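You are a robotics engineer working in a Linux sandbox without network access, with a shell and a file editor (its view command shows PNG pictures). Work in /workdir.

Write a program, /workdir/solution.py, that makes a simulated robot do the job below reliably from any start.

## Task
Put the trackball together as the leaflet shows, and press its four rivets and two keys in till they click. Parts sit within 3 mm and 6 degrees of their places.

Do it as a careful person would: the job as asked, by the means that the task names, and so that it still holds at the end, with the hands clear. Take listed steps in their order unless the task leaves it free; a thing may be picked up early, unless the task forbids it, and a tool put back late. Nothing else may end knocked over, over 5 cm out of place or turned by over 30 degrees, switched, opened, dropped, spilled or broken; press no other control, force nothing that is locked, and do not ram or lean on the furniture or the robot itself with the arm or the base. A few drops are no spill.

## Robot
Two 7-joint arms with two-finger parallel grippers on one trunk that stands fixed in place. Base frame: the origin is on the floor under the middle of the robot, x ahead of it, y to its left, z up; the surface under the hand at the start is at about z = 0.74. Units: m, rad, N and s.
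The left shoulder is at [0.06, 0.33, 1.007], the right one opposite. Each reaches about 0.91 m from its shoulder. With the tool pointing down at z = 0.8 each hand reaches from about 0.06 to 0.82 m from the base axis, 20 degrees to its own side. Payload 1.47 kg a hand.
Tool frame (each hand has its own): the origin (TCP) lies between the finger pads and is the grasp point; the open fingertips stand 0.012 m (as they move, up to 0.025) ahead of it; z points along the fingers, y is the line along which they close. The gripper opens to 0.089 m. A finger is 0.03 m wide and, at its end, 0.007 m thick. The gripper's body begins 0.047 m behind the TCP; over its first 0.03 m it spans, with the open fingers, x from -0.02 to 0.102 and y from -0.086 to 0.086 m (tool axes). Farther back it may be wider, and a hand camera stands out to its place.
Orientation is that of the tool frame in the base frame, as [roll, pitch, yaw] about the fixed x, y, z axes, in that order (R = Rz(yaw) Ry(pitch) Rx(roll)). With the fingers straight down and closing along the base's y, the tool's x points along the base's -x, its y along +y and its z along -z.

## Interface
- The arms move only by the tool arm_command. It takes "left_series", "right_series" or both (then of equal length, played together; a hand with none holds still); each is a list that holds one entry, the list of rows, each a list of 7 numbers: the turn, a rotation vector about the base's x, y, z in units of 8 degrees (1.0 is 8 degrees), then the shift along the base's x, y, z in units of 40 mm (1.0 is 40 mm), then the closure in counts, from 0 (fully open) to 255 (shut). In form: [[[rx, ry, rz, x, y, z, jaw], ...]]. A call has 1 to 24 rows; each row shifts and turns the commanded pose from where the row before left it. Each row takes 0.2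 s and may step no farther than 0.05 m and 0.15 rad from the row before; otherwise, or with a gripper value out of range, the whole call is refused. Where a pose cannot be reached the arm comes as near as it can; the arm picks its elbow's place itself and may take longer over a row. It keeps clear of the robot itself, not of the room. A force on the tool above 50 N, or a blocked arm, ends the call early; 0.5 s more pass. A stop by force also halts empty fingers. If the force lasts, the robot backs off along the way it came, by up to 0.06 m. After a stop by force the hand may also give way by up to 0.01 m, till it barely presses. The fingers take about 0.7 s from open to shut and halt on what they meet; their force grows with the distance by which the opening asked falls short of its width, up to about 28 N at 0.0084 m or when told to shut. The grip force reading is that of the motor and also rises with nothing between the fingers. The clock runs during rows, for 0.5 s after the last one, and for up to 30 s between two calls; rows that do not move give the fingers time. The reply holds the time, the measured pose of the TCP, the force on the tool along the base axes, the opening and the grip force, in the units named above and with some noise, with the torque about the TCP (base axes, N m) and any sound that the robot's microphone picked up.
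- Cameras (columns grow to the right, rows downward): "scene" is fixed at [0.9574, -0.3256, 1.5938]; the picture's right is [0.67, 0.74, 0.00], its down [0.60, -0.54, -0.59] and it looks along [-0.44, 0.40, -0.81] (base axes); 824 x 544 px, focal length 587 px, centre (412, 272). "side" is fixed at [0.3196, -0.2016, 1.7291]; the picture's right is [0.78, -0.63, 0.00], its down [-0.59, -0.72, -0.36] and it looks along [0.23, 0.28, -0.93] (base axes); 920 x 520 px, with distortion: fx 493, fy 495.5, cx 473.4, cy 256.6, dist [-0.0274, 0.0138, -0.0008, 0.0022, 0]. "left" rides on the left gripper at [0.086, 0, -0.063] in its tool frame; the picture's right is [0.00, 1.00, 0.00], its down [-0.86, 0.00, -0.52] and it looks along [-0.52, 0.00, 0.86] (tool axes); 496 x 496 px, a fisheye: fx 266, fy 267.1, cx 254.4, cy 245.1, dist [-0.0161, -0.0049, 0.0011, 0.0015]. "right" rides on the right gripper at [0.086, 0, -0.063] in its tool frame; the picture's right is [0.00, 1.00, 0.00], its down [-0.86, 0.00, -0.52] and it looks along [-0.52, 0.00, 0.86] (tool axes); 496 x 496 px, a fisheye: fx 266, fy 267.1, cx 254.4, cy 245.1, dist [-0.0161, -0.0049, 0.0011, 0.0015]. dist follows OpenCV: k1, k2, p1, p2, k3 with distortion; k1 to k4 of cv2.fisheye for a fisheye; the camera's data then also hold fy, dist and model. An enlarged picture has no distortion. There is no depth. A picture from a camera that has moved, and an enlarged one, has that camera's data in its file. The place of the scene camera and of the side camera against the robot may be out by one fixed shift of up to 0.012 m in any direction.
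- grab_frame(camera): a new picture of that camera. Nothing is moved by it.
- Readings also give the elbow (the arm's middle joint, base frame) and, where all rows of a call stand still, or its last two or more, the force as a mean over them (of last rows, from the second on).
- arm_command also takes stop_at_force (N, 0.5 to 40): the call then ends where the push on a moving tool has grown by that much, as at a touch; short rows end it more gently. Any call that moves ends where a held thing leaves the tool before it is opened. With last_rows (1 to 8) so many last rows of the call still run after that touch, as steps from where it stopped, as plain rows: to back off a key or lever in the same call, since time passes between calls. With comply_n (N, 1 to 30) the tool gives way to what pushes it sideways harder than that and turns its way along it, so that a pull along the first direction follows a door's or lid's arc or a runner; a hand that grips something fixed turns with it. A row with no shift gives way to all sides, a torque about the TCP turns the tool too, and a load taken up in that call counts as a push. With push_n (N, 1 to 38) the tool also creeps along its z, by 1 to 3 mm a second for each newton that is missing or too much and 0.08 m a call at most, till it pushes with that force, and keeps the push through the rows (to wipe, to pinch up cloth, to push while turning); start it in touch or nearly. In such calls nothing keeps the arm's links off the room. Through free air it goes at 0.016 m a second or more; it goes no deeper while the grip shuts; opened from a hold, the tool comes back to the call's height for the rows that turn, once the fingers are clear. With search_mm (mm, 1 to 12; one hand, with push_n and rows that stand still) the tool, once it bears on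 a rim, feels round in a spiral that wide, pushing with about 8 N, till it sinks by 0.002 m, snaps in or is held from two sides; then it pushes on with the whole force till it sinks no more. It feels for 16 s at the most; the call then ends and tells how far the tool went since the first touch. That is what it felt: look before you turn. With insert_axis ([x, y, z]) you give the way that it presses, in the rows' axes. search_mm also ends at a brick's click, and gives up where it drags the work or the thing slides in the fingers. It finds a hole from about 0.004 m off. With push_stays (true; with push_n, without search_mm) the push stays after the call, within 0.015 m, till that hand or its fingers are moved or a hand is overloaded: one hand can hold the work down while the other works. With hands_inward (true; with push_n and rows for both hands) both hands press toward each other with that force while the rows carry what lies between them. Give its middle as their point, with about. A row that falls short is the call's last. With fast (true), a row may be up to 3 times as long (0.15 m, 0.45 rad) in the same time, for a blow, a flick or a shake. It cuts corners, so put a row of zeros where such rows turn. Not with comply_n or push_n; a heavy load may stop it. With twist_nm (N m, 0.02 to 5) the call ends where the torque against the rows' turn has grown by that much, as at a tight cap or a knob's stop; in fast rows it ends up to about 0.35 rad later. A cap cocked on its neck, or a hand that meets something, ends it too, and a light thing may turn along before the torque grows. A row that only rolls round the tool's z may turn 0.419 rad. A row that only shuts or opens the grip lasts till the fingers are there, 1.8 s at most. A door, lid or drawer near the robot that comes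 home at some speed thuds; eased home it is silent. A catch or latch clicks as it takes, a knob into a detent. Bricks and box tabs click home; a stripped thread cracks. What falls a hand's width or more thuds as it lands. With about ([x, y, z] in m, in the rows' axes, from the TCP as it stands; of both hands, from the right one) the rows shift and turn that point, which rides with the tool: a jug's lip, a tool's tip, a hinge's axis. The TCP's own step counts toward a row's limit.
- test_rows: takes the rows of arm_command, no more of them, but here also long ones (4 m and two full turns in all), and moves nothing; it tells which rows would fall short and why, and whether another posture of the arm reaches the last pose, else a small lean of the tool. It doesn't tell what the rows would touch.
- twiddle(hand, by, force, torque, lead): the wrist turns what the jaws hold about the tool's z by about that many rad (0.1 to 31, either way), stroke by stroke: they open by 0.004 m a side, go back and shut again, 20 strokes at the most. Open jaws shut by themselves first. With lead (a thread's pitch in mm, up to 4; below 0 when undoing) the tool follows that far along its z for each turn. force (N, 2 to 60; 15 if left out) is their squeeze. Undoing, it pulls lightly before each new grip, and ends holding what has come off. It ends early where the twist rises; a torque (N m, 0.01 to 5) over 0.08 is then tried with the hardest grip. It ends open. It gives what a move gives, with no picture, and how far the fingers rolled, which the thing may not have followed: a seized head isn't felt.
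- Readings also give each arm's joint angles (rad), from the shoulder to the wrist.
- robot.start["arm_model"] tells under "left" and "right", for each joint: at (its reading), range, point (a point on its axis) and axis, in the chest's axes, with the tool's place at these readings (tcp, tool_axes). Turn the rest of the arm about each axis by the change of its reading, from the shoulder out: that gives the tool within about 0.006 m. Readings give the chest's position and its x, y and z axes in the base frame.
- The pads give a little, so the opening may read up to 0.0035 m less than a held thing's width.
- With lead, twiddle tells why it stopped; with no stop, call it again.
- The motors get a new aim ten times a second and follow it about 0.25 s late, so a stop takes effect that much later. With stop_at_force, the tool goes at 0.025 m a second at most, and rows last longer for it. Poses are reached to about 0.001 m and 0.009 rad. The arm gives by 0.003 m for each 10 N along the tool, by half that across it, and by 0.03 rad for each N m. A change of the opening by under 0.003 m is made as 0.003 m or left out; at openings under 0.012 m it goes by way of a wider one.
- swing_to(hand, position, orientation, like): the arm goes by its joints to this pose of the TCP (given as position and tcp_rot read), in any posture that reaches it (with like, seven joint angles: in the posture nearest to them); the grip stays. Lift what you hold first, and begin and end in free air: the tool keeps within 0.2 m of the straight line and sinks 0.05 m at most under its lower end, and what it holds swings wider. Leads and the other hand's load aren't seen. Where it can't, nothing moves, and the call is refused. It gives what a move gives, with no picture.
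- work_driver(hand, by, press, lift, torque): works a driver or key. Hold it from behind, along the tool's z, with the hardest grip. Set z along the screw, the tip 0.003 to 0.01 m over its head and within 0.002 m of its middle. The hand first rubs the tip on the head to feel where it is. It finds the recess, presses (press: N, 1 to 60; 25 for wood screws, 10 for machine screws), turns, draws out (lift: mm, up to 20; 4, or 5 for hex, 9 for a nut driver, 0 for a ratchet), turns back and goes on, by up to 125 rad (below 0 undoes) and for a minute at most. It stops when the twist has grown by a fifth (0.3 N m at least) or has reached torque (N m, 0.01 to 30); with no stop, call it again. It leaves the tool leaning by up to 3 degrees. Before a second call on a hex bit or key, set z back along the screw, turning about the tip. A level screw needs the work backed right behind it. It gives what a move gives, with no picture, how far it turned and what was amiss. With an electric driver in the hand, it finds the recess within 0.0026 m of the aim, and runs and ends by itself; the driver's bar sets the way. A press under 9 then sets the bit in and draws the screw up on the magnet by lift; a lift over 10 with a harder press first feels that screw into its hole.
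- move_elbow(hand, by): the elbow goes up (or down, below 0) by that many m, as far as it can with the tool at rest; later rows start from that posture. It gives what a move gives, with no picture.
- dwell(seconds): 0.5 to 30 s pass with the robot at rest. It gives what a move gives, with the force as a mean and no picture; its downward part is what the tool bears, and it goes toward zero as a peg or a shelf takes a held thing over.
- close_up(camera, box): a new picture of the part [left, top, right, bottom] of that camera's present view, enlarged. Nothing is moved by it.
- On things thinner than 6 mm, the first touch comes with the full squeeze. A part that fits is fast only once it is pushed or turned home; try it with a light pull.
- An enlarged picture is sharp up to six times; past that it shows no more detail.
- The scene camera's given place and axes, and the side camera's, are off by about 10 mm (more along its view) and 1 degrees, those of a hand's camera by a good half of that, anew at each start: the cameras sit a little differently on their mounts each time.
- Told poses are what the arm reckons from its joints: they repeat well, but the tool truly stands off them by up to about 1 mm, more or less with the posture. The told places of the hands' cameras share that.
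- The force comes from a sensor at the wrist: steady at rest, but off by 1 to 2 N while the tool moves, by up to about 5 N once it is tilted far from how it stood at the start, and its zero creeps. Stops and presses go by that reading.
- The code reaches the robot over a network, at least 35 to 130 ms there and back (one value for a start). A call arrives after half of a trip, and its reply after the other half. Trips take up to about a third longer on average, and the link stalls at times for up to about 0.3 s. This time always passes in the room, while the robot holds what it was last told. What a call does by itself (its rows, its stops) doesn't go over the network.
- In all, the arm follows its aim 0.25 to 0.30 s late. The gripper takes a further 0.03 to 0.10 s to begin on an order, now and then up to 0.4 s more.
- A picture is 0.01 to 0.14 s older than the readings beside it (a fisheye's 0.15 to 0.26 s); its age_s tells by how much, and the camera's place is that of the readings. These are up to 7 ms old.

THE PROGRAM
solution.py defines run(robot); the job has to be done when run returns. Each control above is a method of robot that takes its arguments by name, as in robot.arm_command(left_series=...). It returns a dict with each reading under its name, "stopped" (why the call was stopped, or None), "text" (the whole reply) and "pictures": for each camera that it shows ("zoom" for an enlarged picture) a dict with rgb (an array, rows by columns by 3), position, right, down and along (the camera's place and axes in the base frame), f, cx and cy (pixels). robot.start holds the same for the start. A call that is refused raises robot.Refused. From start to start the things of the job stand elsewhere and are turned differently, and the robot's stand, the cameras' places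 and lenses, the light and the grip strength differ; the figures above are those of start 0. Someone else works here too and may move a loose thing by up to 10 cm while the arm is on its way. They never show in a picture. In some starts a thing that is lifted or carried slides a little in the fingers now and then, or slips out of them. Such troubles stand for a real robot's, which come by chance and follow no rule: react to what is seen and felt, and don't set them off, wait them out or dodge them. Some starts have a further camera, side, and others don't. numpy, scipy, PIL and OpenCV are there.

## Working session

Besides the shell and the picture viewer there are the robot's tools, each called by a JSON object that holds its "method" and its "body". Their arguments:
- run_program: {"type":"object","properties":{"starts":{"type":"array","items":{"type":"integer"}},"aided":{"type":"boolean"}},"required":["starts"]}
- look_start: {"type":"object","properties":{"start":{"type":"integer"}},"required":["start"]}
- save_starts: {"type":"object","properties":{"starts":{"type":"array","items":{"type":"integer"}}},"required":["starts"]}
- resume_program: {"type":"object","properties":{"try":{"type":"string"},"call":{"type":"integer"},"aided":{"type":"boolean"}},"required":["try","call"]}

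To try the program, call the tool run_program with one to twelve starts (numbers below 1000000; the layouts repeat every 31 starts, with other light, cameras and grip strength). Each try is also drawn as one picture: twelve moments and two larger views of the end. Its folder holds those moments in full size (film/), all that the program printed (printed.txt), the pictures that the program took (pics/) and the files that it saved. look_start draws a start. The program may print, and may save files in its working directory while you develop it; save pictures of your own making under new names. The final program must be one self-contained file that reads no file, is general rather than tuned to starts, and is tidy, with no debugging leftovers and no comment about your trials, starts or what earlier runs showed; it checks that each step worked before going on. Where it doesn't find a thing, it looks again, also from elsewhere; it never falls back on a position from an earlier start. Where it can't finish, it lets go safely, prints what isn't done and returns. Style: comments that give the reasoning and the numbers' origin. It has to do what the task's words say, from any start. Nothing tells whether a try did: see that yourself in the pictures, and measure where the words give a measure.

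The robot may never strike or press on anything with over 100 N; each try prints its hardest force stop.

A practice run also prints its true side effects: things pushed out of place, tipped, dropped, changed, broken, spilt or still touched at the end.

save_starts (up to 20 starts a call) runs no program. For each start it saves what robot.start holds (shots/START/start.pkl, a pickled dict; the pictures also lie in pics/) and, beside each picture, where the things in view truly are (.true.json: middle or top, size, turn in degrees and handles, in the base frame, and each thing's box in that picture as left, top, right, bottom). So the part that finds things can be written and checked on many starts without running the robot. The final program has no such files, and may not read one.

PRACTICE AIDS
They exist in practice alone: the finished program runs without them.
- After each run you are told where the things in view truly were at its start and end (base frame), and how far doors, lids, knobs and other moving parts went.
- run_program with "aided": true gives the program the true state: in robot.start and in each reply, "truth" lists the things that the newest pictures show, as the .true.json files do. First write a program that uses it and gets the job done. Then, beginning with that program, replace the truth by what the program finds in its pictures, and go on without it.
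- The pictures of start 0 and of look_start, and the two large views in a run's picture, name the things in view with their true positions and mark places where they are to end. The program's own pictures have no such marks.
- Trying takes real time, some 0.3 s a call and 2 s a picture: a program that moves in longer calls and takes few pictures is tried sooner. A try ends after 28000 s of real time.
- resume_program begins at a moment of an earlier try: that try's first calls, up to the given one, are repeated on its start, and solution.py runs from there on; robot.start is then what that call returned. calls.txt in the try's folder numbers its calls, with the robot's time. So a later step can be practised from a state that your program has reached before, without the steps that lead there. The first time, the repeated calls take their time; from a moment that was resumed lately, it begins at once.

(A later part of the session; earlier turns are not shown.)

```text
    [543] HEARD snap tip [-60.7, -64.3, 64.3]
== 10 rivet 0 t 912 call 544 cpu 129 MB 482
    [551] HEARD snap tip [-63.0, 61.0, 64.3]
== 11 rivet 0 t 929 call 552 cpu 129 MB 482
Step 12, press the rivet: the rivet did not click.
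  stock 4 gone [] new 
== 11 rivet 1 t 960 call 573 cpu 130 MB 482
  audit 8:0.90/0.7,0.2,1 9:0.86/0.4,0.1,0 10:0.85/0.1,0.0,0 11:0.81/0.5,1.1,1 12:0.66/0.6,1.1,0 pic 42
    [589] HEARD snap tip [76.9, -58.1, 66.5]
== 12 rivet 0 t 990 call 590 cpu 132 MB 482
Step 13, press the rivet: the rivet did not click.
  stock 4 gone [] new 
== 12 rivet 1 t 1035 call 614 cpu 132 MB 482
  audit 8:0.90/1.0,0.2,1 9:0.87/0.3,0.2,1 10:0.84/0.1,0.2,0 11:0.82/0.4,-0.1,1 12:0.66/0.0,1.2,0 pic 43
    [630] HEARD snap tip [74.7, 58.7, 66.9]
== 13 key t 1069 call 631 cpu 134 MB 482
  took key [-135.1, -240.0, 9.6] right 28 gap 27.9 lean 1 cost 1.8 match 0.81 of 0.7 off [0.3, -0.5, 0.1] pic 44 
  held [-0.8, 0.6, 0.2, -0.0, -0.3, -0.3] 0.74 pic 45
    [650] 4.0 FORCE tip [-50.9, -38.0, 65.8] gap 27.9
    [651] search it sank and bears again, or is held from two sides; the commanded pose tip [-50.3, -40.9, 56.6] gap 27.9
  feel True off [0.9, -2.4, -3.1] part at [-50.0, -34.2, 56.6] lean 0
  audit 8:0.90/1.6,0.0,1 9:0.88/0.4,-0.1,2 10:0.85/0.5,0.1,0 11:0.85/0.7,-0.3,1 12:0.69/0.6,-0.2,1 13:0.76/0.4,2.0,0 pic 46
== 14 key t 1128 call 664 cpu 140 MB 482
  took key [-141.1, -144.0, 9.9] right 28 gap 27.9 lean 0 cost 1.8 match 0.77 of 0.7 off [0.6, -0.2, -0.5] pic 47 
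  held [-0.3, 0.6, 0.1, 0.2, -1.1, -0.3] 0.76 pic 48
    [681] 4.0 FORCE tip [-51.1, 17.0, 65.7] gap 27.9
    [682] search it sank and bears again, or is held from two sides; the commanded pose tip [-51.4, 14.4, 56.7] gap 27.9
  feel True off [0.7, -1.5, -3.2] part at [-51.4, 26.1, 56.8] lean 1
  audit 8:0.90/1.5,0.2,1 9:0.86/0.2,0.2,2 10:0.84/0.4,0.1,0 11:0.80/0.7,-0.1,1 12:0.66/0.6,-0.0,1 13:0.76/0.5,2.2,1 14:0.75/0.3,2.2,1 pic 49
== 13 key 0 t 1181 call 695 cpu 143 MB 482
    [700] HEARD snap tip [-49.3, -32.1, 64.1]
== 14 key 0 t 1194 call 701 cpu 144 MB 482
    [708] HEARD snap tip [-51.1, 27.5, 64.3]
  audit 8:0.89/0.7,0.4,1 9:0.84/0.6,-0.0,1 10:0.82/0.7,0.5,1 11:0.70/0.8,0.1,1 12:0.63/1.4,1.1,7 13:0.74/0.1,1.3,0 14:0.74/0.1,1.4,0 pic 50
The trackball is together, and its rivets and keys have clicked.

start 34: the program ran to its end; ended at 2065 s after 1554 calls; force stops 0; side effects: none; picture: runs/026_start34/film.png
truly, at the start (base frame, m): encoder roller middle [0.462, 0.417, 0.755], turned -42.0 degrees; encoder roller middle [0.551, 0.351, 0.76], turned -161.0 degrees; idler roller middle [0.405, 0.073, 0.748], turned -47.0 degrees; optical sensor middle [0.454, 0.058, 0.766], turned -10.0 degrees; optical sensor middle [0.464, 0.322, 0.766], turned -133.0 degrees; click switch middle [0.576, 0.261, 0.76], turned -72.0 degrees; click switch middle [0.738, 0.285, 0.76], turned -140.0 degrees; yellow ball middle [0.496, 0.212, 0.779], turned -61.0 degrees; trackball cover middle [0.657, -0.166, 0.766], turned 67.0 degrees; push rivet middle [0.495, -0.022, 0.757], turned -54.0 degrees; push rivet middle [0.489, -0.182, 0.757], turned -61.0 degrees; push rivet middle [0.577, -0.028, 0.757], turned 53.0 degrees; push rivet middle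 [0.67, -0.009, 0.757], turned 74.0 degrees; click key middle [0.51, -0.13, 0.76], turned -126.0 degrees; click key middle [0.51, -0.244, 0.755], turned 134.0 degrees; trackball housing middle [0.62, 0.09, 0.777], turned -90.0 degrees
truly, at the end (base frame, m): encoder roller middle [0.62, 0.118, 0.774], turned -179.0 degrees; encoder roller middle [0.654, 0.086, 0.774], turned -89.0 degrees; idler roller middle [0.604, 0.067, 0.774], turned 136.0 degrees; optical sensor middle [0.6, 0.133, 0.773], turned 1.0 degrees; optical sensor middle [0.67, 0.067, 0.773], turned -89.0 degrees; click switch middle [0.566, 0.061, 0.78], turned -89.0 degrees; click switch middle [0.565, 0.122, 0.78], turned 91.0 degrees; yellow ball middle [0.624, 0.089, 0.792], turned -136.0 degrees; trackball cover middle [0.616, 0.093, 0.79], turned -88.0 degrees; push rivet middle [0.557, 0.028, 0.805], turned -76.0 degrees; push rivet middle [0.554, 0.154, 0.805], turned 81.0 degrees; push rivet middle [0.577, -0.028, 0.757], turned 53.0 degrees; push rivet middle [0.67, -0.009, 0.757], turned 75.0 degrees; click key middle [0.51, -0.13, 0.76], turned -126.0 degrees; click key middle [0.51, -0.245, 0.755], turned 134.0 degrees
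] 4.0 FORCE tip [-44.7, 2.0, 85.6] gap 28.8
  feel False off [-0.5, 0.4, 34.7] part at [-4.0, 0.8, 58.6] lean 30
  held [1.9, 0.6, 0.9, -0.1, 1.9, 0.1] 0.82 pic 61
    [1157] 4.0 FORCE tip [-45.8, 0.7, 86.3] gap 28.8
  feel False off [-0.5, -1.0, 34.7] part at [-3.6, -0.4, 58.5] lean 32
  held [-0.3, 0.4, 0.1, -0.2, 0.1, 0.1] 0.82 pic 62
    [1164] 4.0 FORCE tip [-46.0, 0.7, 57.5] gap 28.8
  feel True off [-0.5, -0.4, 1.2] part at [-3.2, 1.0, 25.5] lean 32
  audit 9:0.86/0.6,0.8,0 10:0.87/0.8,0.6,0 8:0.89/3.9,-0.3,1 pic 63
Step 9, put in the cover: not in its place: cover.
  stock 4 gone [] new 
  stock 8 gone [] new 
== 8 cover t 1675 call 1257 cpu 314 MB 481
  took cover [-3.8, 1.0, 40.2] left 29.8 gap 28.8 lean 20 cost 4.2 match 0.74 of 0.89 off [0.1, -0.2, -0.1] pic 64 
  held [-0.1, 0.1, -0.2, 0.2, 0.0, -0.1] 0.49 pic 65
    [1276] 4.0 FORCE tip [-56.9, -0.5, 86.3] gap 28.8
  feel False off [-0.3, -0.1, 33.9] part at [-0.3, 0.0, 57.8] lean 20
  held [-0.1, 0.1, 0.4, 0.2, 0.4, 0.1] 0.48 pic 66
    [1283] 4.0 FORCE tip [-57.6, -0.4, 86.5] gap 28.8
  feel False off [0.1, 0.1, 33.8] part at [0.1, 0.2, 57.7] lean 20
  held [0.5, 0.1, 0.2, 0.2, 0.3, -0.0] 0.48 pic 67
    [1290] 4.0 FORCE tip [-56.5, -0.7, 86.1] gap 28.8
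  feel False off [0.6, 0.0, 33.7] part at [0.7, 0.1, 57.8] lean 19
  held [-0.0, -0.3, 0.5, 0.0, 0.4, 0.1] 0.48 pic 68
    [1297] 4.0 FORCE tip [-56.8, -0.3, 85.8] gap 28.8
  feel False off [0.3, 0.2, 33.5] part at [0.3, 0.0, 57.5] lean 19
Step 9, put in the cover: the cover would not go in as it was held.
    [1303] 4.0 FORCE tip [-61.5, 0.7, 56.4] gap 29.2
  laid down [-3.8, 1.0, 23.7] lean 20 
  stock 4 gone ['rivet'] new riv[-63,-61,70]0.46/172
  stock 8 gone ['rivet'] new riv[50,-99,6]0.80/91
== 8 cover t 1827 call 1387 cpu 365 MB 481
Step 9, put in the cover: no cover is to be seen.
  stock 4 gone ['rivet'] new riv[49,-99,6]0.56/92
  stock 8 gone [] new 
== 8 cover t 1931 call 1470 cpu 394 MB 481
Step 9, put in the cover: no cover is to be seen.
  stock 4 gone ['rivet'] new riv[-63,-62,69]0.48/174
  stock 8 gone ['rivet'] new riv[50,-99,7]0.80/91
== 8 cover t 2038 call 1552 cpu 440 MB 481
Step 9, put in the cover: no cover is to be seen.
Not done: put in the cover (step 9); put in the rivet (step 12); put in the rivet (step 13); press the rivet (step 10); press the rivet (step 11); press the rivet (step 12); press the rivet (step 13); put in the key (step 14); put in the key (step 15); press the key (step 14); press the key (step 15).

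start 35: the program ran to its end; ended at 2418 s after 1582 calls; force stops 0; side effects: none; picture: runs/026_start35/film.png
truly, at the start (base frame, m): encoder roller middle [0.605, 0.323, 0.751], turned 114.0 degrees; encoder roller middle [0.654, 0.233, 0.76], turned 80.0 degrees; idler roller middle [0.632, 0.064, 0.76], turned 128.0 degrees; optical sensor middle [0.474, 0.094, 0.747], turned -130.0 degrees; optical sensor middle [0.768, 0.11, 0.766], turned -88.0 degrees; click switch middle [0.804, 0.144, 0.755], turned 143.0 degrees; click switch middle [0.821, 0.204, 0.75], turned 9.0 degrees; yellow ball middle [0.542, -0.092, 0.779], turned 88.0 degrees; trackball cover middle [0.695, -0.25, 0.766], turned -171.0 degrees; push rivet middle [0.594, -0.39, 0.751], turned -86.0 degrees; push rivet middle [0.541, -0.177, 0.757], turned -63.0 degrees; push rivet middle [0.567, -0.265, 0.757], turned -91.0 degrees; push rivet middle [0.702, -0.368, 0.757], turned -46.0 degrees; click key middle [0.535, -0.23, 0.76], turned -90.0 degrees; click key middle [0.647, -0.4, 0.753], turned -38.0 degrees; trackball kit board middle [0.645, -0.06, 0.752], turned -90.0 degrees
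truly, at the end (base frame, m): encoder roller middle [0.704, -0.064, 0.774], turned -87.0 degrees; encoder roller middle [0.669, -0.033, 0.774], turned -178.0 degrees; idler roller middle [0.655, -0.084, 0.774], turned -42.0 degrees; optical sensor middle [0.649, -0.018, 0.773], turned 3.0 degrees; optical sensor middle [0.721, -0.083, 0.773], turned -87.0 degrees; click switch middle [0.613, -0.031, 0.78], turned -87.0 degrees; click switch middle [0.616, -0.09, 0.78], turned -87.0 degrees; yellow ball middle [0.674, -0.062, 0.792], turned -118.0 degrees; trackball cover middle [0.667, -0.059, 0.79], turned -87.0 degrees; push rivet middle [0.594, -0.39, 0.751], turned -86.0 degrees; push rivet middle [0.602, 0.002, 0.805], turned 126.0 degrees; push rivet middle [0.609, -0.124, 0.805], turned -154.0 degrees; push rivet middle [0.702, -0.368, 0.757], turned -46.0 degrees; click key middle [0.535, -0.23, 0.76], turned -90.0 degrees; click key middle [0.646, -0.401, 0.75], turned -38.0 degrees
p [-43.4, 0.8, 86.9] gap 28.9
  feel False off [0.5, 0.2, 33.0] part at [1.0, -0.4, 57.7] lean 20
  held [0.1, -0.1, 0.1, -0.0, 0.2, -0.1] 0.82 pic 50
    [741] 4.0 FORCE tip [-44.4, 2.2, 86.6] gap 28.9
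  feel False off [0.0, 0.3, 33.7] part at [-0.2, 0.8, 57.8] lean 20
  held [-0.1, -0.0, -0.1, 0.0, 0.1, 0.0] 0.82 pic 51
    [748] 4.0 FORCE tip [-44.3, 0.7, 86.6] gap 28.9
  feel False off [-0.3, -0.2, 32.7] part at [-0.2, -0.9, 57.1] lean 20
  held [0.2, -0.4, 0.3, -0.1, 0.2, -0.3] 0.83 pic 52
    [755] 4.0 FORCE tip [-45.1, 1.0, 86.9] gap 28.9
  feel False off [-0.4, -0.2, 33.7] part at [-0.5, -0.7, 57.8] lean 20
Step 9, put in the cover: the cover would not go in as it was held.
    [761] 4.0 FORCE tip [-47.7, -0.2, 56.9] gap 28.9
  laid down [-4.2, 1.5, 24.0] lean 20 
  stock 4 gone [] new 
  stock 8 gone ['key'] new key[-24,-341,0]0.60/1
== 8 cover t 1511 call 846 cpu 221 MB 469
Step 9, put in the cover: no cover is to be seen.
  stock 4 gone [] new 
  stock 8 gone [] new 
== 8 cover t 1612 call 927 cpu 254 MB 469
Step 9, put in the cover: no cover is to be seen.
  stock 4 gone [] new 
  stock 8 gone [] new 
== 8 cover t 1715 call 1009 cpu 284 MB 469
Step 9, put in the cover: no cover is to be seen.
  stock 4 gone [] new 
  stock 8 gone [] new 
== 8 cover t 1813 call 1091 cpu 313 MB 469
Step 9, put in the cover: no cover is to be seen.
  stock 4 gone [] new 
  stock 8 gone [] new 
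== 8 cover t 1908 call 1172 cpu 344 MB 469
Step 9, put in the cover: no cover is to be seen.
  stock 4 gone [] new 
  stock 8 gone [] new 
== 8 cover t 2014 call 1255 cpu 372 MB 469
Step 9, put in the cover: no cover is to be seen.
  stock 4 gone [] new 
  stock 8 gone [] new 
== 8 cover t 2105 call 1336 cpu 401 MB 469
Step 9, put in the cover: no cover is to be seen.
  stock 4 gone [] new 
  stock 8 gone [] new 
== 8 cover t 2200 call 1418 cpu 430 MB 469
Step 9, put in the cover: no cover is to be seen.
  stock 4 gone [] new 
  stock 8 gone [] new 
== 8 cover t 2301 call 1500 cpu 463 MB 469
Step 9, put in the cover: no cover is to be seen.
  stock 4 gone [] new 
  stock 8 gone [] new 
== 8 cover t 2399 call 1581 cpu 492 MB 469
Step 9, put in the cover: no cover is to be seen.
Not done: put in the cover (step 9); put in the rivet (step 12); put in the rivet (step 13); press the rivet (step 10); press the rivet (step 11); press the rivet (step 12); press the rivet (step 13); put in the key (step 14); put in the key (step 15); press the key (step 14); press the key (step 15).

start 36: the program ran to its end; ended at 1204 s after 753 calls; force stops 0; side effects: none; picture: runs/026_start36/film.png
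truly, at the start (base frame, m): encoder roller middle [0.604, 0.141, 0.76], turned 108.0 degrees; encoder roller middle [0.542, 0.187, 0.755], turned 7.0 degrees; idler roller middle [0.571, 0.302, 0.758], turned -79.0 degrees; optical sensor middle [0.602, 0.028, 0.766], turned -33.0 degrees; optical sensor middle [0.858, 0.286, 0.756], turned 59.0 degrees; click switch middle [0.607, 0.218, 0.76], turned 170.0 degrees; click switch middle [0.835, 0.202, 0.76], turned 9.0 degrees; yellow ball middle [0.721, 0.317, 0.779], turned -67.0 degrees; trackball cover middle [0.75, -0.165, 0.766], turned -90.0 degrees; push rivet middle [0.589, -0.109, 0.757], turned -8.0 degrees; push rivet middle [0.64, -0.071, 0.757], turned -152.0 degrees; push rivet middle [0.606, -0.189, 0.757], turned -54.0 degrees; push rivet middle [0.604, -0.05, 0.757], turned 178.0 degrees; click key middle [0.742, -0.301, 0.753], turned 14.0 degrees; click key middle [0.586, -0.304, 0.753], turned 17.0 degrees
truly, at the end (base frame, m): encoder roller middle [0.757, 0.033, 0.774], turned -90.0 degrees; encoder roller middle [0.723, 0.066, 0.774], turned -180.0 degrees; idler roller middle [0.706, 0.015, 0.774], turned -45.0 degrees; optical sensor middle [0.773, 0.013, 0.773], turned -89.0 degrees; optical sensor middle [0.704, 0.081, 0.773], turned 2.0 degrees; click switch middle [0.668, 0.01, 0.78], turned 89.0 degrees; click switch middle [0.668, 0.07, 0.78], turned -90.0 degrees; yellow ball middle [0.727, 0.036, 0.792], turned 110.0 degrees; trackball cover middle [0.719, 0.041, 0.79], turned -90.0 degrees; push rivet middle [0.582, -0.121, 0.757], turned -84.0 degrees; push rivet middle [0.641, -0.072, 0.757], turned -76.0 degrees; push rivet middle [0.605, -0.19, 0.757], turned -143.0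 degrees; push rivet middle [0.603, -0.052, 0.757], turned -102.0 degrees; click key middle [0.742, -0.301, 0.753], turned 14.0 degrees; click key middle [0.586, -0.304, 0.753], turned 17.0 degrees
e [] new riv[-134,-157,7]0.74/89
== 9 rivet t 1017 call 639 cpu 139 MB 497
  took rivet [-133.6, -156.9, 6.8] right 14.0 gap 13.5 lean 59 cost 9.3 match 0.88 of 0.74 off [0.5, 0.8, 0.1] pic 36 
    REFUSED the right hand's swing_to was refused: it found no way there; nothing moved
    REFUSED the right hand's swing_to was refused: it found no way there; nothing moved
Step 10, put in the rivet: the right hand's swing_to was refused: it found no way there; nothing moved.
  laid down [-133.8, -156.9, 6.8] lean 59 
  stock 4 gone [] new riv[-135,-158,7]0.74/89
== 9 rivet t 1066 call 670 cpu 144 MB 497
  took rivet [-135.2, -158.1, 6.9] right 14.0 gap 13.5 lean 59 cost 11.4 match 0.89 of 0.74 off [0.2, 0.8, -0.0] pic 37 
    REFUSED the right hand's swing_to was refused: it found no way there; nothing moved
    REFUSED the right hand's swing_to was refused: it found no way there; nothing moved
Step 10, put in the rivet: the right hand's swing_to was refused: it found no way there; nothing moved.
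  laid down [-135.4, -158.1, 6.9] lean 59 
  stock 4 gone [] new riv[-136,-159,7]0.74/89
== 9 rivet t 1115 call 701 cpu 150 MB 497
  took rivet [-135.6, -159.4, 6.6] right 14.0 gap 13.5 lean 49 cost 10.7 match 0.86 of 0.74 off [0.3, 1.0, 0.1] pic 38 
    REFUSED the right hand's swing_to was refused: it found no way there; nothing moved
    REFUSED the right hand's swing_to was refused: it found no way there; nothing moved
Step 10, put in the rivet: the right hand's swing_to was refused: it found no way there; nothing moved.
    [717] 4.0 FORCE tip [-137.3, -160.0, 13.0] gap 13.5
  laid down [-135.9, -159.4, 6.6] lean 49 
  stock 4 gone [] new riv[-136,-160,7]0.72/89
== 9 rivet t 1168 call 733 cpu 156 MB 497
  took rivet [-136.5, -160.4, 7.0] right 14.0 gap 13.5 lean 59 cost 12.5 match 0.88 of 0.72 off [0.2, 0.9, -0.0] pic 39 
    REFUSED the right hand's swing_to was refused: it found no way there; nothing moved
    REFUSED the right hand's swing_to was refused: it found no way there; nothing moved
Step 10, put in the rivet: the right hand's swing_to was refused: it found no way there; nothing moved.
  laid down [-136.7, -160.4, 7.0] lean 59 
Not done: put in the rivet (step 10); put in the rivet (step 11); put in the rivet (step 12); put in the rivet (step 13); press the rivet (step 10); press the rivet (step 11); press the rivet (step 12); press the rivet (step 13); put in the key (step 14); put in the key (step 15); press the key (step 14); press the key (step 15).

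start 37: the program ran to its end; ended at 2207 s after 1497 calls; force stops 0; side effects: none; picture: runs/026_start37/film.png
truly, at the start (base frame, m): encoder roller middle [0.901, 0.2, 0.751], turned 80.0 degrees; encoder roller middle [0.564, 0.447, 0.751], turned 69.0 degrees; idler roller middle [0.556, -0.005, 0.758], turned -73.0 degrees; optical sensor middle [0.616, 0.186, 0.766], turned 52.0 degrees; optical sensor middle [0.559, 0.241, 0.766], turned -20.0 degrees; click switch middle [0.825, 0.262, 0.76], turned -9.0 degrees; click switch middle [0.58, 0.042, 0.76], turned 109.0 degrees; yellow ball middle [0.694, 0.197, 0.779], turned 164.0 degrees; trackball cover middle [0.768, -0.206, 0.766], turned 103.0 degrees; push rivet middle [0.64, -0.099, 0.761], turned -90.0 degrees; push rivet middle [0.623, -0.271, 0.757], turned -100.0 degrees; push rivet middle [0.621, -0.064, 0.757], turned -83.0 degrees; push rivet middle [0.583, -0.304, 0.746], turned -95.0 degrees; click key middle [0.599, -0.193, 0.76], turned -158.0 degrees; click key middle [0.643, -0.314, 0.75], turned -15.0 degrees
truly, at the end (base frame, m): encoder roller middle [0.722, 0.065, 0.774], turned -180.0 degrees; encoder roller middle [0.755, 0.032, 0.774], turned -90.0 degrees; idler roller middle [0.705, 0.014, 0.774], turned 136.0 degrees; optical sensor middle [0.703, 0.081, 0.773], turned 0.0 degrees; optical sensor middle [0.771, 0.013, 0.773], turned -90.0 degrees; click switch middle [0.667, 0.069, 0.78], turned -89.0 degrees; click switch middle [0.667, 0.01, 0.78], turned 90.0 degrees; yellow ball middle [0.725, 0.035, 0.792], turned 0.0 degrees; trackball cover middle [0.718, 0.039, 0.79], turned -90.0 degrees; push rivet middle [0.657, -0.024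, 0.804], turned -122.0 degrees; push rivet middle [0.779, -0.023, 0.804], turned -120.0 degrees; push rivet middle [0.778, 0.103, 0.804], turned 170.0 degrees; push rivet middle [0.656, 0.102, 0.804], turned 145.0 degrees; click key middle [0.667, 0.009, 0.805], turned -90.0 degrees; click key middle [0.667, 0.069, 0.805], turned 90.0 degrees
 8:0.88/1.4,0.4,1 pic 56
    [983] HEARD snap tip [75.1, 57.8, 70.2]
== 13 key t 1516 call 984 cpu 199 MB 472
  took key [-121.0, -233.2, 9.7] right 28 gap 28.1 lean 1 cost 1.8 match 0.75 of 0.67 off [-0.4, 0.9, -0.3] pic 57 
  held [-0.9, -1.3, -0.1, -0.1, -1.0, -0.2] 0.72 pic 58
    [1003] 4.0 FORCE tip [-52.7, -36.9, 65.3] gap 28.1
    [1004] search it sank and bears again, or is held from two sides; the commanded pose tip [-52.3, -38.8, 56.8] gap 28.1
  feel True off [0.7, -1.9, -2.1] part at [-52.5, -31.3, 57.5] lean 1
  audit 9:0.88/0.5,-0.2,1 10:0.68/0.6,0.0,0 11:0.69/0.7,-0.1,0 12:0.66/0.7,-0.1,0 8:0.88/1.4,0.1,1 13:0.75/0.3,1.9,1 pic 59
== 14 key t 1573 call 1017 cpu 204 MB 472
  took key [-77.3, -354.5, -1.3] right 28 gap 28.1 lean 15 cost 2.2 match 0.71 of 0.57 off [-0.6, 1.6, 0.1] pic 60 
  held [-1.0, -0.8, -0.4, 0.0, -1.2, 0.1] 0.8 pic 61
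    [1034] 4.0 FORCE tip [-50.9, 25.3, 69.2] gap 28.1
    [1035] search it sank and bears again, or is held from two sides; the commanded pose tip [-52.9, 22.7, 61.0] gap 28.1
  feel True off [-1.1, -2.6, -2.6] part at [-53.3, 27.4, 57.5] lean 16
  audit 9:0.88/0.5,-0.3,1 10:0.69/0.7,0.1,0 11:0.72/0.1,-0.1,1 12:0.65/0.7,0.1,0 8:0.88/2.0,0.2,0 13:0.74/0.0,1.9,1 14:0.75/0.3,2.0,2 pic 62
== 13 key 0 t 1632 call 1048 cpu 208 MB 472
    [1054] HEARD snap tip [-51.7, -31.4, 65.4]
== 14 key 0 t 1647 call 1055 cpu 208 MB 472
    [1061] HEARD snap tip [-51.9, 28.8, 65.5]
  audit 9:0.85/0.8,-0.4,0 10:0.89/1.0,0.1,2 11:0.75/0.7,-0.4,0 12:0.64/0.5,0.1,1 8:0.91/2.8,-0.2,0 13:0.72/0.1,0.6,1 14:0.73/0.0,0.7,0 pic 63
Step 15, press the key: not in its place: cover.
  stock 4 gone [] new 
== 8 cover t 1696 call 1087 cpu 211 MB 472
Step 9, put in the cover: the cover cannot be gripped where it seems to lie.
  stock 4 gone [] new 
  stock 8 gone [] new 
== 8 cover t 1777 call 1167 cpu 248 MB 472
Step 9, put in the cover: no cover is to be seen.
  stock 4 gone [] new 
  stock 8 gone [] new 
== 8 cover t 1881 call 1249 cpu 286 MB 472
Step 9, put in the cover: no cover is to be seen.
  stock 4 gone [] new 
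  stock 8 gone [] new 
== 8 cover t 1982 call 1331 cpu 319 MB 472
Step 9, put in the cover: no cover is to be seen.
  stock 4 gone [] new 
  stock 8 gone [] new 
== 8 cover t 2084 call 1413 cpu 355 MB 472
Step 9, put in the cover: no cover is to be seen.
  stock 4 gone [] new 
  stock 8 gone [] new 
== 8 cover t 2187 call 1496 cpu 390 MB 472
Step 9, put in the cover: no cover is to be seen.
Not done: put in the cover (step 9).

start 38: the program ran to its end; ended at 2053 s after 1275 calls; force stops 0; side effects: none; picture: runs/026_start38/film.png
truly, at the start (base frame, m): encoder roller middle [0.562, 0.105, 0.76], turned 34.0 degrees; encoder roller middle [0.647, 0.193, 0.76], turned -118.0 degrees; idler roller middle [0.56, 0.28, 0.748], turned 178.0 degrees; optical sensor middle [0.557, 0.05, 0.766], turned -104.0 degrees; optical sensor middle [0.671, 0.043, 0.766], turned 160.0 degrees; click switch middle [0.651, 0.097, 0.76], turned 55.0 degrees; click switch middle [0.548, 0.198, 0.76], turned 69.0 degrees; yellow ball middle [0.827, 0.227, 0.769], turned -81.0 degrees; trackball cover middle [0.7, -0.265, 0.766], turned -90.0 degrees; push rivet middle [0.57, -0.42, 0.746], turned -174.0 degrees; push rivet middle [0.506, -0.406, 0.747], turned 41.0 degrees; push rivet middle [0.621, -0.424, 0.745], turned -148.0 degrees; push rivet middle [0.537, -0.181, 0.757], turned -27.0 degrees; click key middle [0.546, -0.301, 0.76], turned 60.0 degrees; click key middle [0.64, -0.378, 0.76], turned 55.0 degrees; trackball housing middle [0.67, -0.06, 0.777], turned -90.0 degrees
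truly, at the end (base frame, m): encoder roller middle [0.708, -0.068, 0.774], turned -90.0 degrees; encoder roller middle [0.674, -0.034, 0.774], turned 180.0 degrees; idler roller middle [0.658, -0.085, 0.774], turned 135.0 degrees; optical sensor middle [0.723, -0.087, 0.773], turned -90.0 degrees; optical sensor middle [0.655, -0.018, 0.773], turned 0.0 degrees; click switch middle [0.62, -0.03, 0.78], turned -90.0 degrees; click switch middle [0.619, -0.09, 0.78], turned -90.0 degrees; yellow ball middle [0.678, -0.064, 0.792], turned 52.0 degrees; trackball cover middle [0.671, -0.06, 0.79], turned -90.0 degrees; push rivet middle [0.609, -0.123, 0.804], turned -169.0 degrees; push rivet middle [0.731, 0.003, 0.805], turned 42.0 degrees; push rivet middle [0.725, -0.122, 0.812], turned 133.0 degrees; push rivet middle [0.609, 0.003, 0.804], turned 33.0 degrees; click key middle [0.546, -0.301, 0.76], turned 60.0 degrees; click key middle [0.64, -0.378, 0.76], turned 55.0 degrees
0] right 14.0 gap 14.0 lean 19 cost 3.8 match 0.83 of 0.61 off [0.2, 0.4, -0.1] pic 64 
  held [-0.6, 0.3, 1.2, 0.1, 9.1, 0.0] 0.91 pic 65
    [1085] 4.0 FORCE tip [71.3, 67.8, 72.6] gap 14.0
    [1086] search it sank and bears again, or is held from two sides; the commanded pose tip [71.2, 68.0, 65.6] gap 14.0
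  feel True off [-1.2, -0.8, -2.4] part at [60.9, 62.3, 54.0] lean 21
  audit 8:0.89/0.1,0.2,0 9:0.87/0.8,-0.0,1 10:0.78/1.6,0.6,9 11:0.62/0.8,0.8,6 12:0.61/1.6,1.7,8 pic 66
== 11 rivet 8 t 1760 call 1099 cpu 165 MB 481
  audit 8:0.91/0.7,0.3,0 9:0.84/0.5,-0.1,1 10:0.84/0.9,0.8,2 11:0.55/0.4,1.9,7 12:0.62/1.8,2.0,9 pic 67
Step 12, press the rivet: the rivet did not click.
  stock 4 gone [] new 
== 11 rivet 9 t 1822 call 1133 cpu 167 MB 481
  audit 8:0.89/0.3,0.2,0 9:0.87/0.9,-0.1,1 10:0.77/0.6,0.6,2 11:0.62/1.4,0.6,9 12:0.61/2.0,1.6,10 pic 68
Step 12, press the rivet: not in its place: rivet.
  stock 4 gone [] new 
== 12 rivet t 1858 call 1156 cpu 169 MB 481
  took rivet [60.2, 61.0, 54.9] right 14.0 gap 14.0 lean 20 cost 3.8 match 0.89 of 0.61 off [0.1, 0.4, -0.0] pic 69 
  held [0.3, 0.2, 0.9, 0.1, 8.3, 0.0] 0.92 pic 70
    [1173] 4.0 FORCE tip [73.0, 68.3, 75.3] gap 14.0
    [1174] search it sank and bears again, or is held from two sides; the commanded pose tip [72.3, 68.2, 67.2] gap 14.0
  feel True off [-0.7, -0.9, -2.0] part at [61.1, 62.0, 54.4] lean 21
  audit 8:0.89/0.4,0.1,0 9:0.86/0.9,-0.1,1 10:0.79/0.5,0.5,1 11:0.63/1.5,0.5,10 12:0.62/1.3,1.5,8 pic 71
== 11 rivet 10 t 1908 call 1187 cpu 173 MB 481
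  audit 8:0.91/0.6,0.3,0 9:0.84/0.6,-0.1,1 10:0.86/0.7,0.7,3 11:0.53/0.8,1.0,10 12:0.58/1.7,2.0,9 pic 72
Step 12, press the rivet: the rivet did not click.
  stock 4 gone [] new 
== 11 rivet 11 t 1969 call 1221 cpu 175 MB 481
  audit 8:0.89/0.4,0.2,0 9:0.87/0.6,0.1,1 10:0.76/1.1,0.9,5 11:0.61/0.8,0.7,6 12:0.57/1.9,1.6,11 pic 73
Step 12, press the rivet: not in its place: rivet.
  stock 4 gone [] new 
== 12 rivet t 2007 call 1244 cpu 177 MB 481
  took rivet [60.1, 61.1, 54.9] right 14.0 gap 14.0 lean 19 cost 3.9 match 0.86 of 0.57 off [0.2, 0.4, -0.1] pic 74 
  held [0.4, -0.2, 1.0, -0.0, 9.3, -0.0] 0.91 pic 75
  feel True off [-0.0, -0.2, 0.8] part at [61.2, 62.3, 57.3] lean 21
  audit 8:0.89/0.9,0.1,0 9:0.86/0.4,-0.1,1 10:0.80/1.5,0.5,9 11:0.63/0.4,0.5,3 12:0.64/0.8,1.2,1 pic 76
Not done: press the rivet (step 12); press the rivet (step 13); put in the key (step 14); put in the key (step 15); press the key (step 14); press the key (step 15).

start 39: the program ran to its end; ended at 2501 s after 1605 calls; force stops 0; side effects: none; picture: runs/026_start39/film.png
truly, at the start (base frame, m): encoder roller middle [0.603, 0.204, 0.76], turned -87.0 degrees; encoder roller middle [0.698, 0.043, 0.755], turned -169.0 degrees; idler roller middle [0.459, 0.337, 0.748], turned -73.0 degrees; optical sensor middle [0.72, 0.213, 0.747], turned -73.0 degrees; optical sensor middle [0.72, 0.255, 0.756], turned -130.0 degrees; click switch middle [0.411, 0.269, 0.76], turned -2.0 degrees; click switch middle [0.437, 0.143, 0.76], turned -34.0 degrees; yellow ball middle [0.396, -0.098, 0.779], turned 21.0 degrees; trackball cover middle [0.617, -0.2, 0.766], turned -29.0 degrees; push rivet middle [0.49, -0.149, 0.761], turned -90.0 degrees; push rivet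 middle [0.462, -0.222, 0.757], turned 50.0 degrees; push rivet middle [0.499, -0.342, 0.746], turned -70.0 degrees; push rivet middle [0.46, -0.103, 0.757], turned 6.0 degrees; click key middle [0.439, -0.28, 0.76], turned 3.0 degrees; click key middle [0.468, -0.368, 0.75], turned 109.0 degrees; trackball housing middle [0.57, -0.01, 0.777], turned -90.0 degrees
truly, at the end (base frame, m): encoder roller middle [0.608, -0.02, 0.774], turned -92.0 degrees; encoder roller middle [0.576, 0.013, 0.774], turned 179.0 degrees; idler roller middle [0.557, -0.036, 0.774], turned 133.0 degrees; optical sensor middle [0.556, 0.03, 0.773], turned -2.0 degrees; optical sensor middle [0.623, -0.04, 0.773], turned -92.0 degrees; click switch middle [0.519, -0.04, 0.78], turned -92.0 degrees; click switch middle [0.52, 0.02, 0.78], turned -92.0 degrees; yellow ball middle [0.578, -0.016, 0.792], turned -28.0 degrees; trackball cover middle [0.571, -0.012, 0.79], turned -92.0 degrees; push rivet middle [0.508, -0.073, 0.804], turned -79.0 degrees; push rivet middle [0.633, 0.049, 0.804], turned 48.0 degrees; push rivet middle [0.63, -0.077, 0.804], turned -147.0 degrees; push rivet middle [0.511, 0.053, 0.804], turned 124.0 degrees; click key middle [0.519, -0.04, 0.806], turned -92.0 degrees; click key middle [0.468, -0.368, 0.75], turned 109.0 degrees
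MB 474
    [738] HEARD snap tip [64.2, 58.6, 65.0]
== 13 key t 1390 call 739 cpu 198 MB 474
  took key [-131.1, -270.1, 9.6] right 28 gap 28.0 lean 1 cost 1.8 match 0.79 of 0.7 off [-0.5, 0.7, 0.1] pic 50 
  held [-1.3, -1.3, -0.5, 0.1, -1.4, -0.4] 0.73 pic 51
    [758] 4.0 FORCE tip [-50.7, -19.5, 66.7] gap 28.0
    [759] search it sank and bears again, or is held from two sides; the commanded pose tip [-50.6, -19.1, 58.1] gap 28.0
  feel True off [0.2, 0.2, -2.0] part at [-50.1, -30.2, 57.9] lean 1
  audit 8:0.89/2.9,0.5,2 9:0.87/0.5,0.2,0 10:0.79/0.5,0.2,1 11:0.78/0.6,0.3,0 12:0.62/0.6,0.5,1 13:0.76/0.2,2.3,0 pic 52
Step 14, put in the key: not in its place: cover.
  stock 4 gone [] new 
== 8 cover t 1467 call 784 cpu 204 MB 474
Step 9, put in the cover: the cover cannot be gripped where it seems to lie.
  stock 4 gone [] new 
  stock 8 gone [] new 
== 8 cover t 1558 call 866 cpu 238 MB 474
Step 9, put in the cover: no cover is to be seen.
  stock 4 gone [] new 
  stock 8 gone [] new 
== 8 cover t 1656 call 949 cpu 268 MB 474
Step 9, put in the cover: no cover is to be seen.
  stock 4 gone [] new 
  stock 8 gone [] new cov[1,-2,41]0.89/0
== 8 cover t 1759 call 1030 cpu 300 MB 474
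Step 9, put in the cover: the cover cannot be gripped where it seems to lie.
  stock 4 gone [] new 
  stock 8 gone [] new cov[1,-2,41]0.88/0
== 8 cover t 1861 call 1111 cpu 333 MB 474
Step 9, put in the cover: the cover cannot be gripped where it seems to lie.
  stock 4 gone [] new 
  stock 8 gone [] new 
== 8 cover t 1972 call 1194 cpu 367 MB 474
Step 9, put in the cover: no cover is to be seen.
  stock 4 gone [] new 
  stock 8 gone [] new 
== 8 cover t 2072 call 1275 cpu 400 MB 474
Step 9, put in the cover: no cover is to be seen.
  stock 4 gone [] new 
  stock 8 gone [] new 
== 8 cover t 2170 call 1358 cpu 427 MB 474
Step 9, put in the cover: no cover is to be seen.
  stock 4 gone [] new 
  stock 8 gone [] new cov[1,-2,41]0.89/0
== 8 cover t 2271 call 1439 cpu 460 MB 474
Step 9, put in the cover: the cover cannot be gripped where it seems to lie.
  stock 4 gone [] new 
  stock 8 gone [] new 
== 8 cover t 2371 call 1520 cpu 497 MB 474
Step 9, put in the cover: no cover is to be seen.
  stock 4 gone [] new 
  stock 8 gone [] new cov[1,-2,41]0.87/0
== 8 cover t 2484 call 1603 cpu 527 MB 474
Step 9, put in the cover: the cover cannot be gripped where it seems to lie.
Not done: put in the cover (step 9); put in the key (step 15); press the key (step 14); press the key (step 15).

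start 40: the program ran to its end; ended at 2391 s after 1685 calls; force stops 0; side effects: none; picture: runs/026_start40/film.png
truly, at the start (base frame, m): encoder roller middle [0.599, 0.431, 0.75], turned 46.0 degrees; encoder roller middle [0.658, 0.272, 0.76], turned -164.0 degrees; idler roller middle [0.504, 0.165, 0.748], turned 97.0 degrees; optical sensor middle [0.745, 0.275, 0.766], turned 86.0 degrees; optical sensor middle [0.824, 0.174, 0.766], turned 53.0 degrees; click switch middle [0.825, 0.348, 0.76], turned -79.0 degrees; click switch middle [0.595, 0.276, 0.76], turned -7.0 degrees; yellow ball middle [0.519, 0.022, 0.769], turned -6.0 degrees; trackball cover middle [0.777, -0.111, 0.766], turned 91.0 degrees; push rivet middle [0.594, -0.2, 0.757], turned -172.0 degrees; push rivet middle [0.601, -0.148, 0.757], turned -41.0 degrees; push rivet middle [0.722, -0.248, 0.745], turned -42.0 degrees; push rivet middle [0.674, -0.254, 0.745], turned -87.0 degrees; click key middle [0.585, -0.08, 0.76], turned -90.0 degrees; click key middle [0.603, -0.006, 0.76], turned -158.0 degrees
truly, at the end (base frame, m): encoder roller middle [0.721, 0.117, 0.774], turned -179.0 degrees; encoder roller middle [0.754, 0.085, 0.774], turned -90.0 degrees; idler roller middle [0.704, 0.067, 0.774], turned -45.0 degrees; optical sensor middle [0.702, 0.133, 0.773], turned 0.0 degrees; optical sensor middle [0.77, 0.065, 0.773], turned -90.0 degrees; click switch middle [0.666, 0.121, 0.78], turned 90.0 degrees; click switch middle [0.666, 0.062, 0.78], turned -90.0 degrees; yellow ball middle [0.725, 0.088, 0.792], turned -156.0 degrees; trackball cover middle [0.716, 0.092, 0.79], turned -90.0 degrees; push rivet middle [0.594, -0.201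, 0.757], turned -82.0 degrees; push rivet middle [0.655, 0.154, 0.805], turned 147.0 degrees; push rivet middle [0.722, -0.248, 0.745], turned -42.0 degrees; push rivet middle [0.656, 0.028, 0.805], turned -102.0 degrees; click key middle [0.585, -0.08, 0.76], turned -90.0 degrees; click key middle [0.603, -0.006, 0.76], turned -158.0 degrees
.
    [1412] 4.0 FORCE tip [-44.4, 0.3, 59.4] gap 28.8
  laid down [-2.2, 0.7, 24.6] lean 40 
  stock 4 gone [] new 
  stock 8 gone [] new cov[-3,1,40]0.82/0
== 8 cover t 2152 call 1495 cpu 311 MB 586
  took cover [-3.4, 1.0, 40.5] left 29.8 gap 28.8 lean 20 cost 5.1 match 0.89 of 0.82 off [0.0, -0.2, 0.4] pic 84 
  held [-0.4, -0.6, 0.0, -0.2, 0.1, -0.2] 0.8 pic 85
    [1514] 4.0 FORCE tip [-43.5, 1.6, 86.3] gap 28.8
  feel False off [0.3, 0.0, 33.5] part at [0.5, 0.9, 57.9] lean 20
  held [0.7, 0.3, 0.6, -0.3, 1.0, -0.0] 0.81 pic 86
    [1521] 4.0 FORCE tip [-43.2, 0.8, 86.2] gap 28.8
  feel False off [0.4, 0.3, 33.3] part at [1.0, 0.3, 57.8] lean 21
  held [1.7, 0.2, 1.4, -0.2, 1.7, 0.1] 0.82 pic 87
    [1528] 4.0 FORCE tip [-44.7, 0.9, 84.6] gap 28.8
  feel False off [-0.3, -0.1, 32.9] part at [-0.3, 0.3, 57.8] lean 23
  held [3.1, -0.0, 0.9, 0.1, 3.2, 1.4] 0.52 pic 88
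    [1535] 4.0 FORCE tip [-44.4, -1.2, 86.6] gap 28.8
  feel False off [-0.4, 0.0, 35.1] part at [-0.7, -0.9, 59.5] lean 26
Step 9, put in the cover: the cover would not go in as it was held.
    [1541] 4.0 FORCE tip [-48.2, 1.2, 56.4] gap 28.8
  laid down [-3.3, 1.0, 24.0] lean 20 
  stock 4 gone [] new 
  stock 8 gone [] new cov[-4,1,41]0.88/0
== 8 cover t 2306 call 1625 cpu 346 MB 586
  took cover [-3.7, 1.4, 40.9] left 29.8 gap 28.8 lean 20 cost 5.1 match 0.93 of 0.88 off [0.4, -0.8, 0.3] pic 89 
  held [0.3, -0.5, 0.4, 0.3, -0.2, 0.1] 0.86 pic 90
    [1647] 4.0 FORCE tip [-44.7, 0.7, 85.2] gap 28.8
  feel False off [0.2, 0.3, 34.8] part at [0.2, 0.2, 58.8] lean 20
  held [-1.6, 0.0, 0.8, 0.2, -1.7, -0.1] 0.87 pic 91
    [1656] 4.0 FORCE tip [-44.9, 0.4, 85.3] gap 28.8
  feel False off [0.1, -0.2, 35.6] part at [0.1, -0.4, 59.6] lean 22
  held [-1.7, -0.3, 1.3, 0.3, -2.0, 0.0] 0.88 pic 92
    [1665] 4.0 FORCE tip [-44.4, 0.9, 85.8] gap 28.8
  feel False off [-0.2, 0.5, 35.7] part at [-0.3, 0.9, 59.6] lean 24
  held [-0.8, -0.1, 0.6, 0.1, -0.9, 0.0] 0.88 pic 93
    [1674] 4.0 FORCE tip [-44.8, 0.4, 86.0] gap 28.8
  feel False off [-0.1, -0.3, 35.6] part at [-0.3, 0.1, 59.4] lean 25
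Step 9, put in the cover: the cover would not go in as it was held.
  laid down [-3.7, 1.4, 24.4] lean 20 
Not done: put in the cover (step 9); put in the rivet (step 12); put in the rivet (step 13); press the rivet (step 10); press the rivet (step 11); press the rivet (step 12); press the rivet (step 13); put in the key (step 14); put in the key (step 15); press the key (step 14); press the key (step 15).

start 41: the program ran to its end; ended at 2994 s after 2031 calls; force stops 1, the hardest at 50 N; side effects: none; picture: runs/026_start41/film.png
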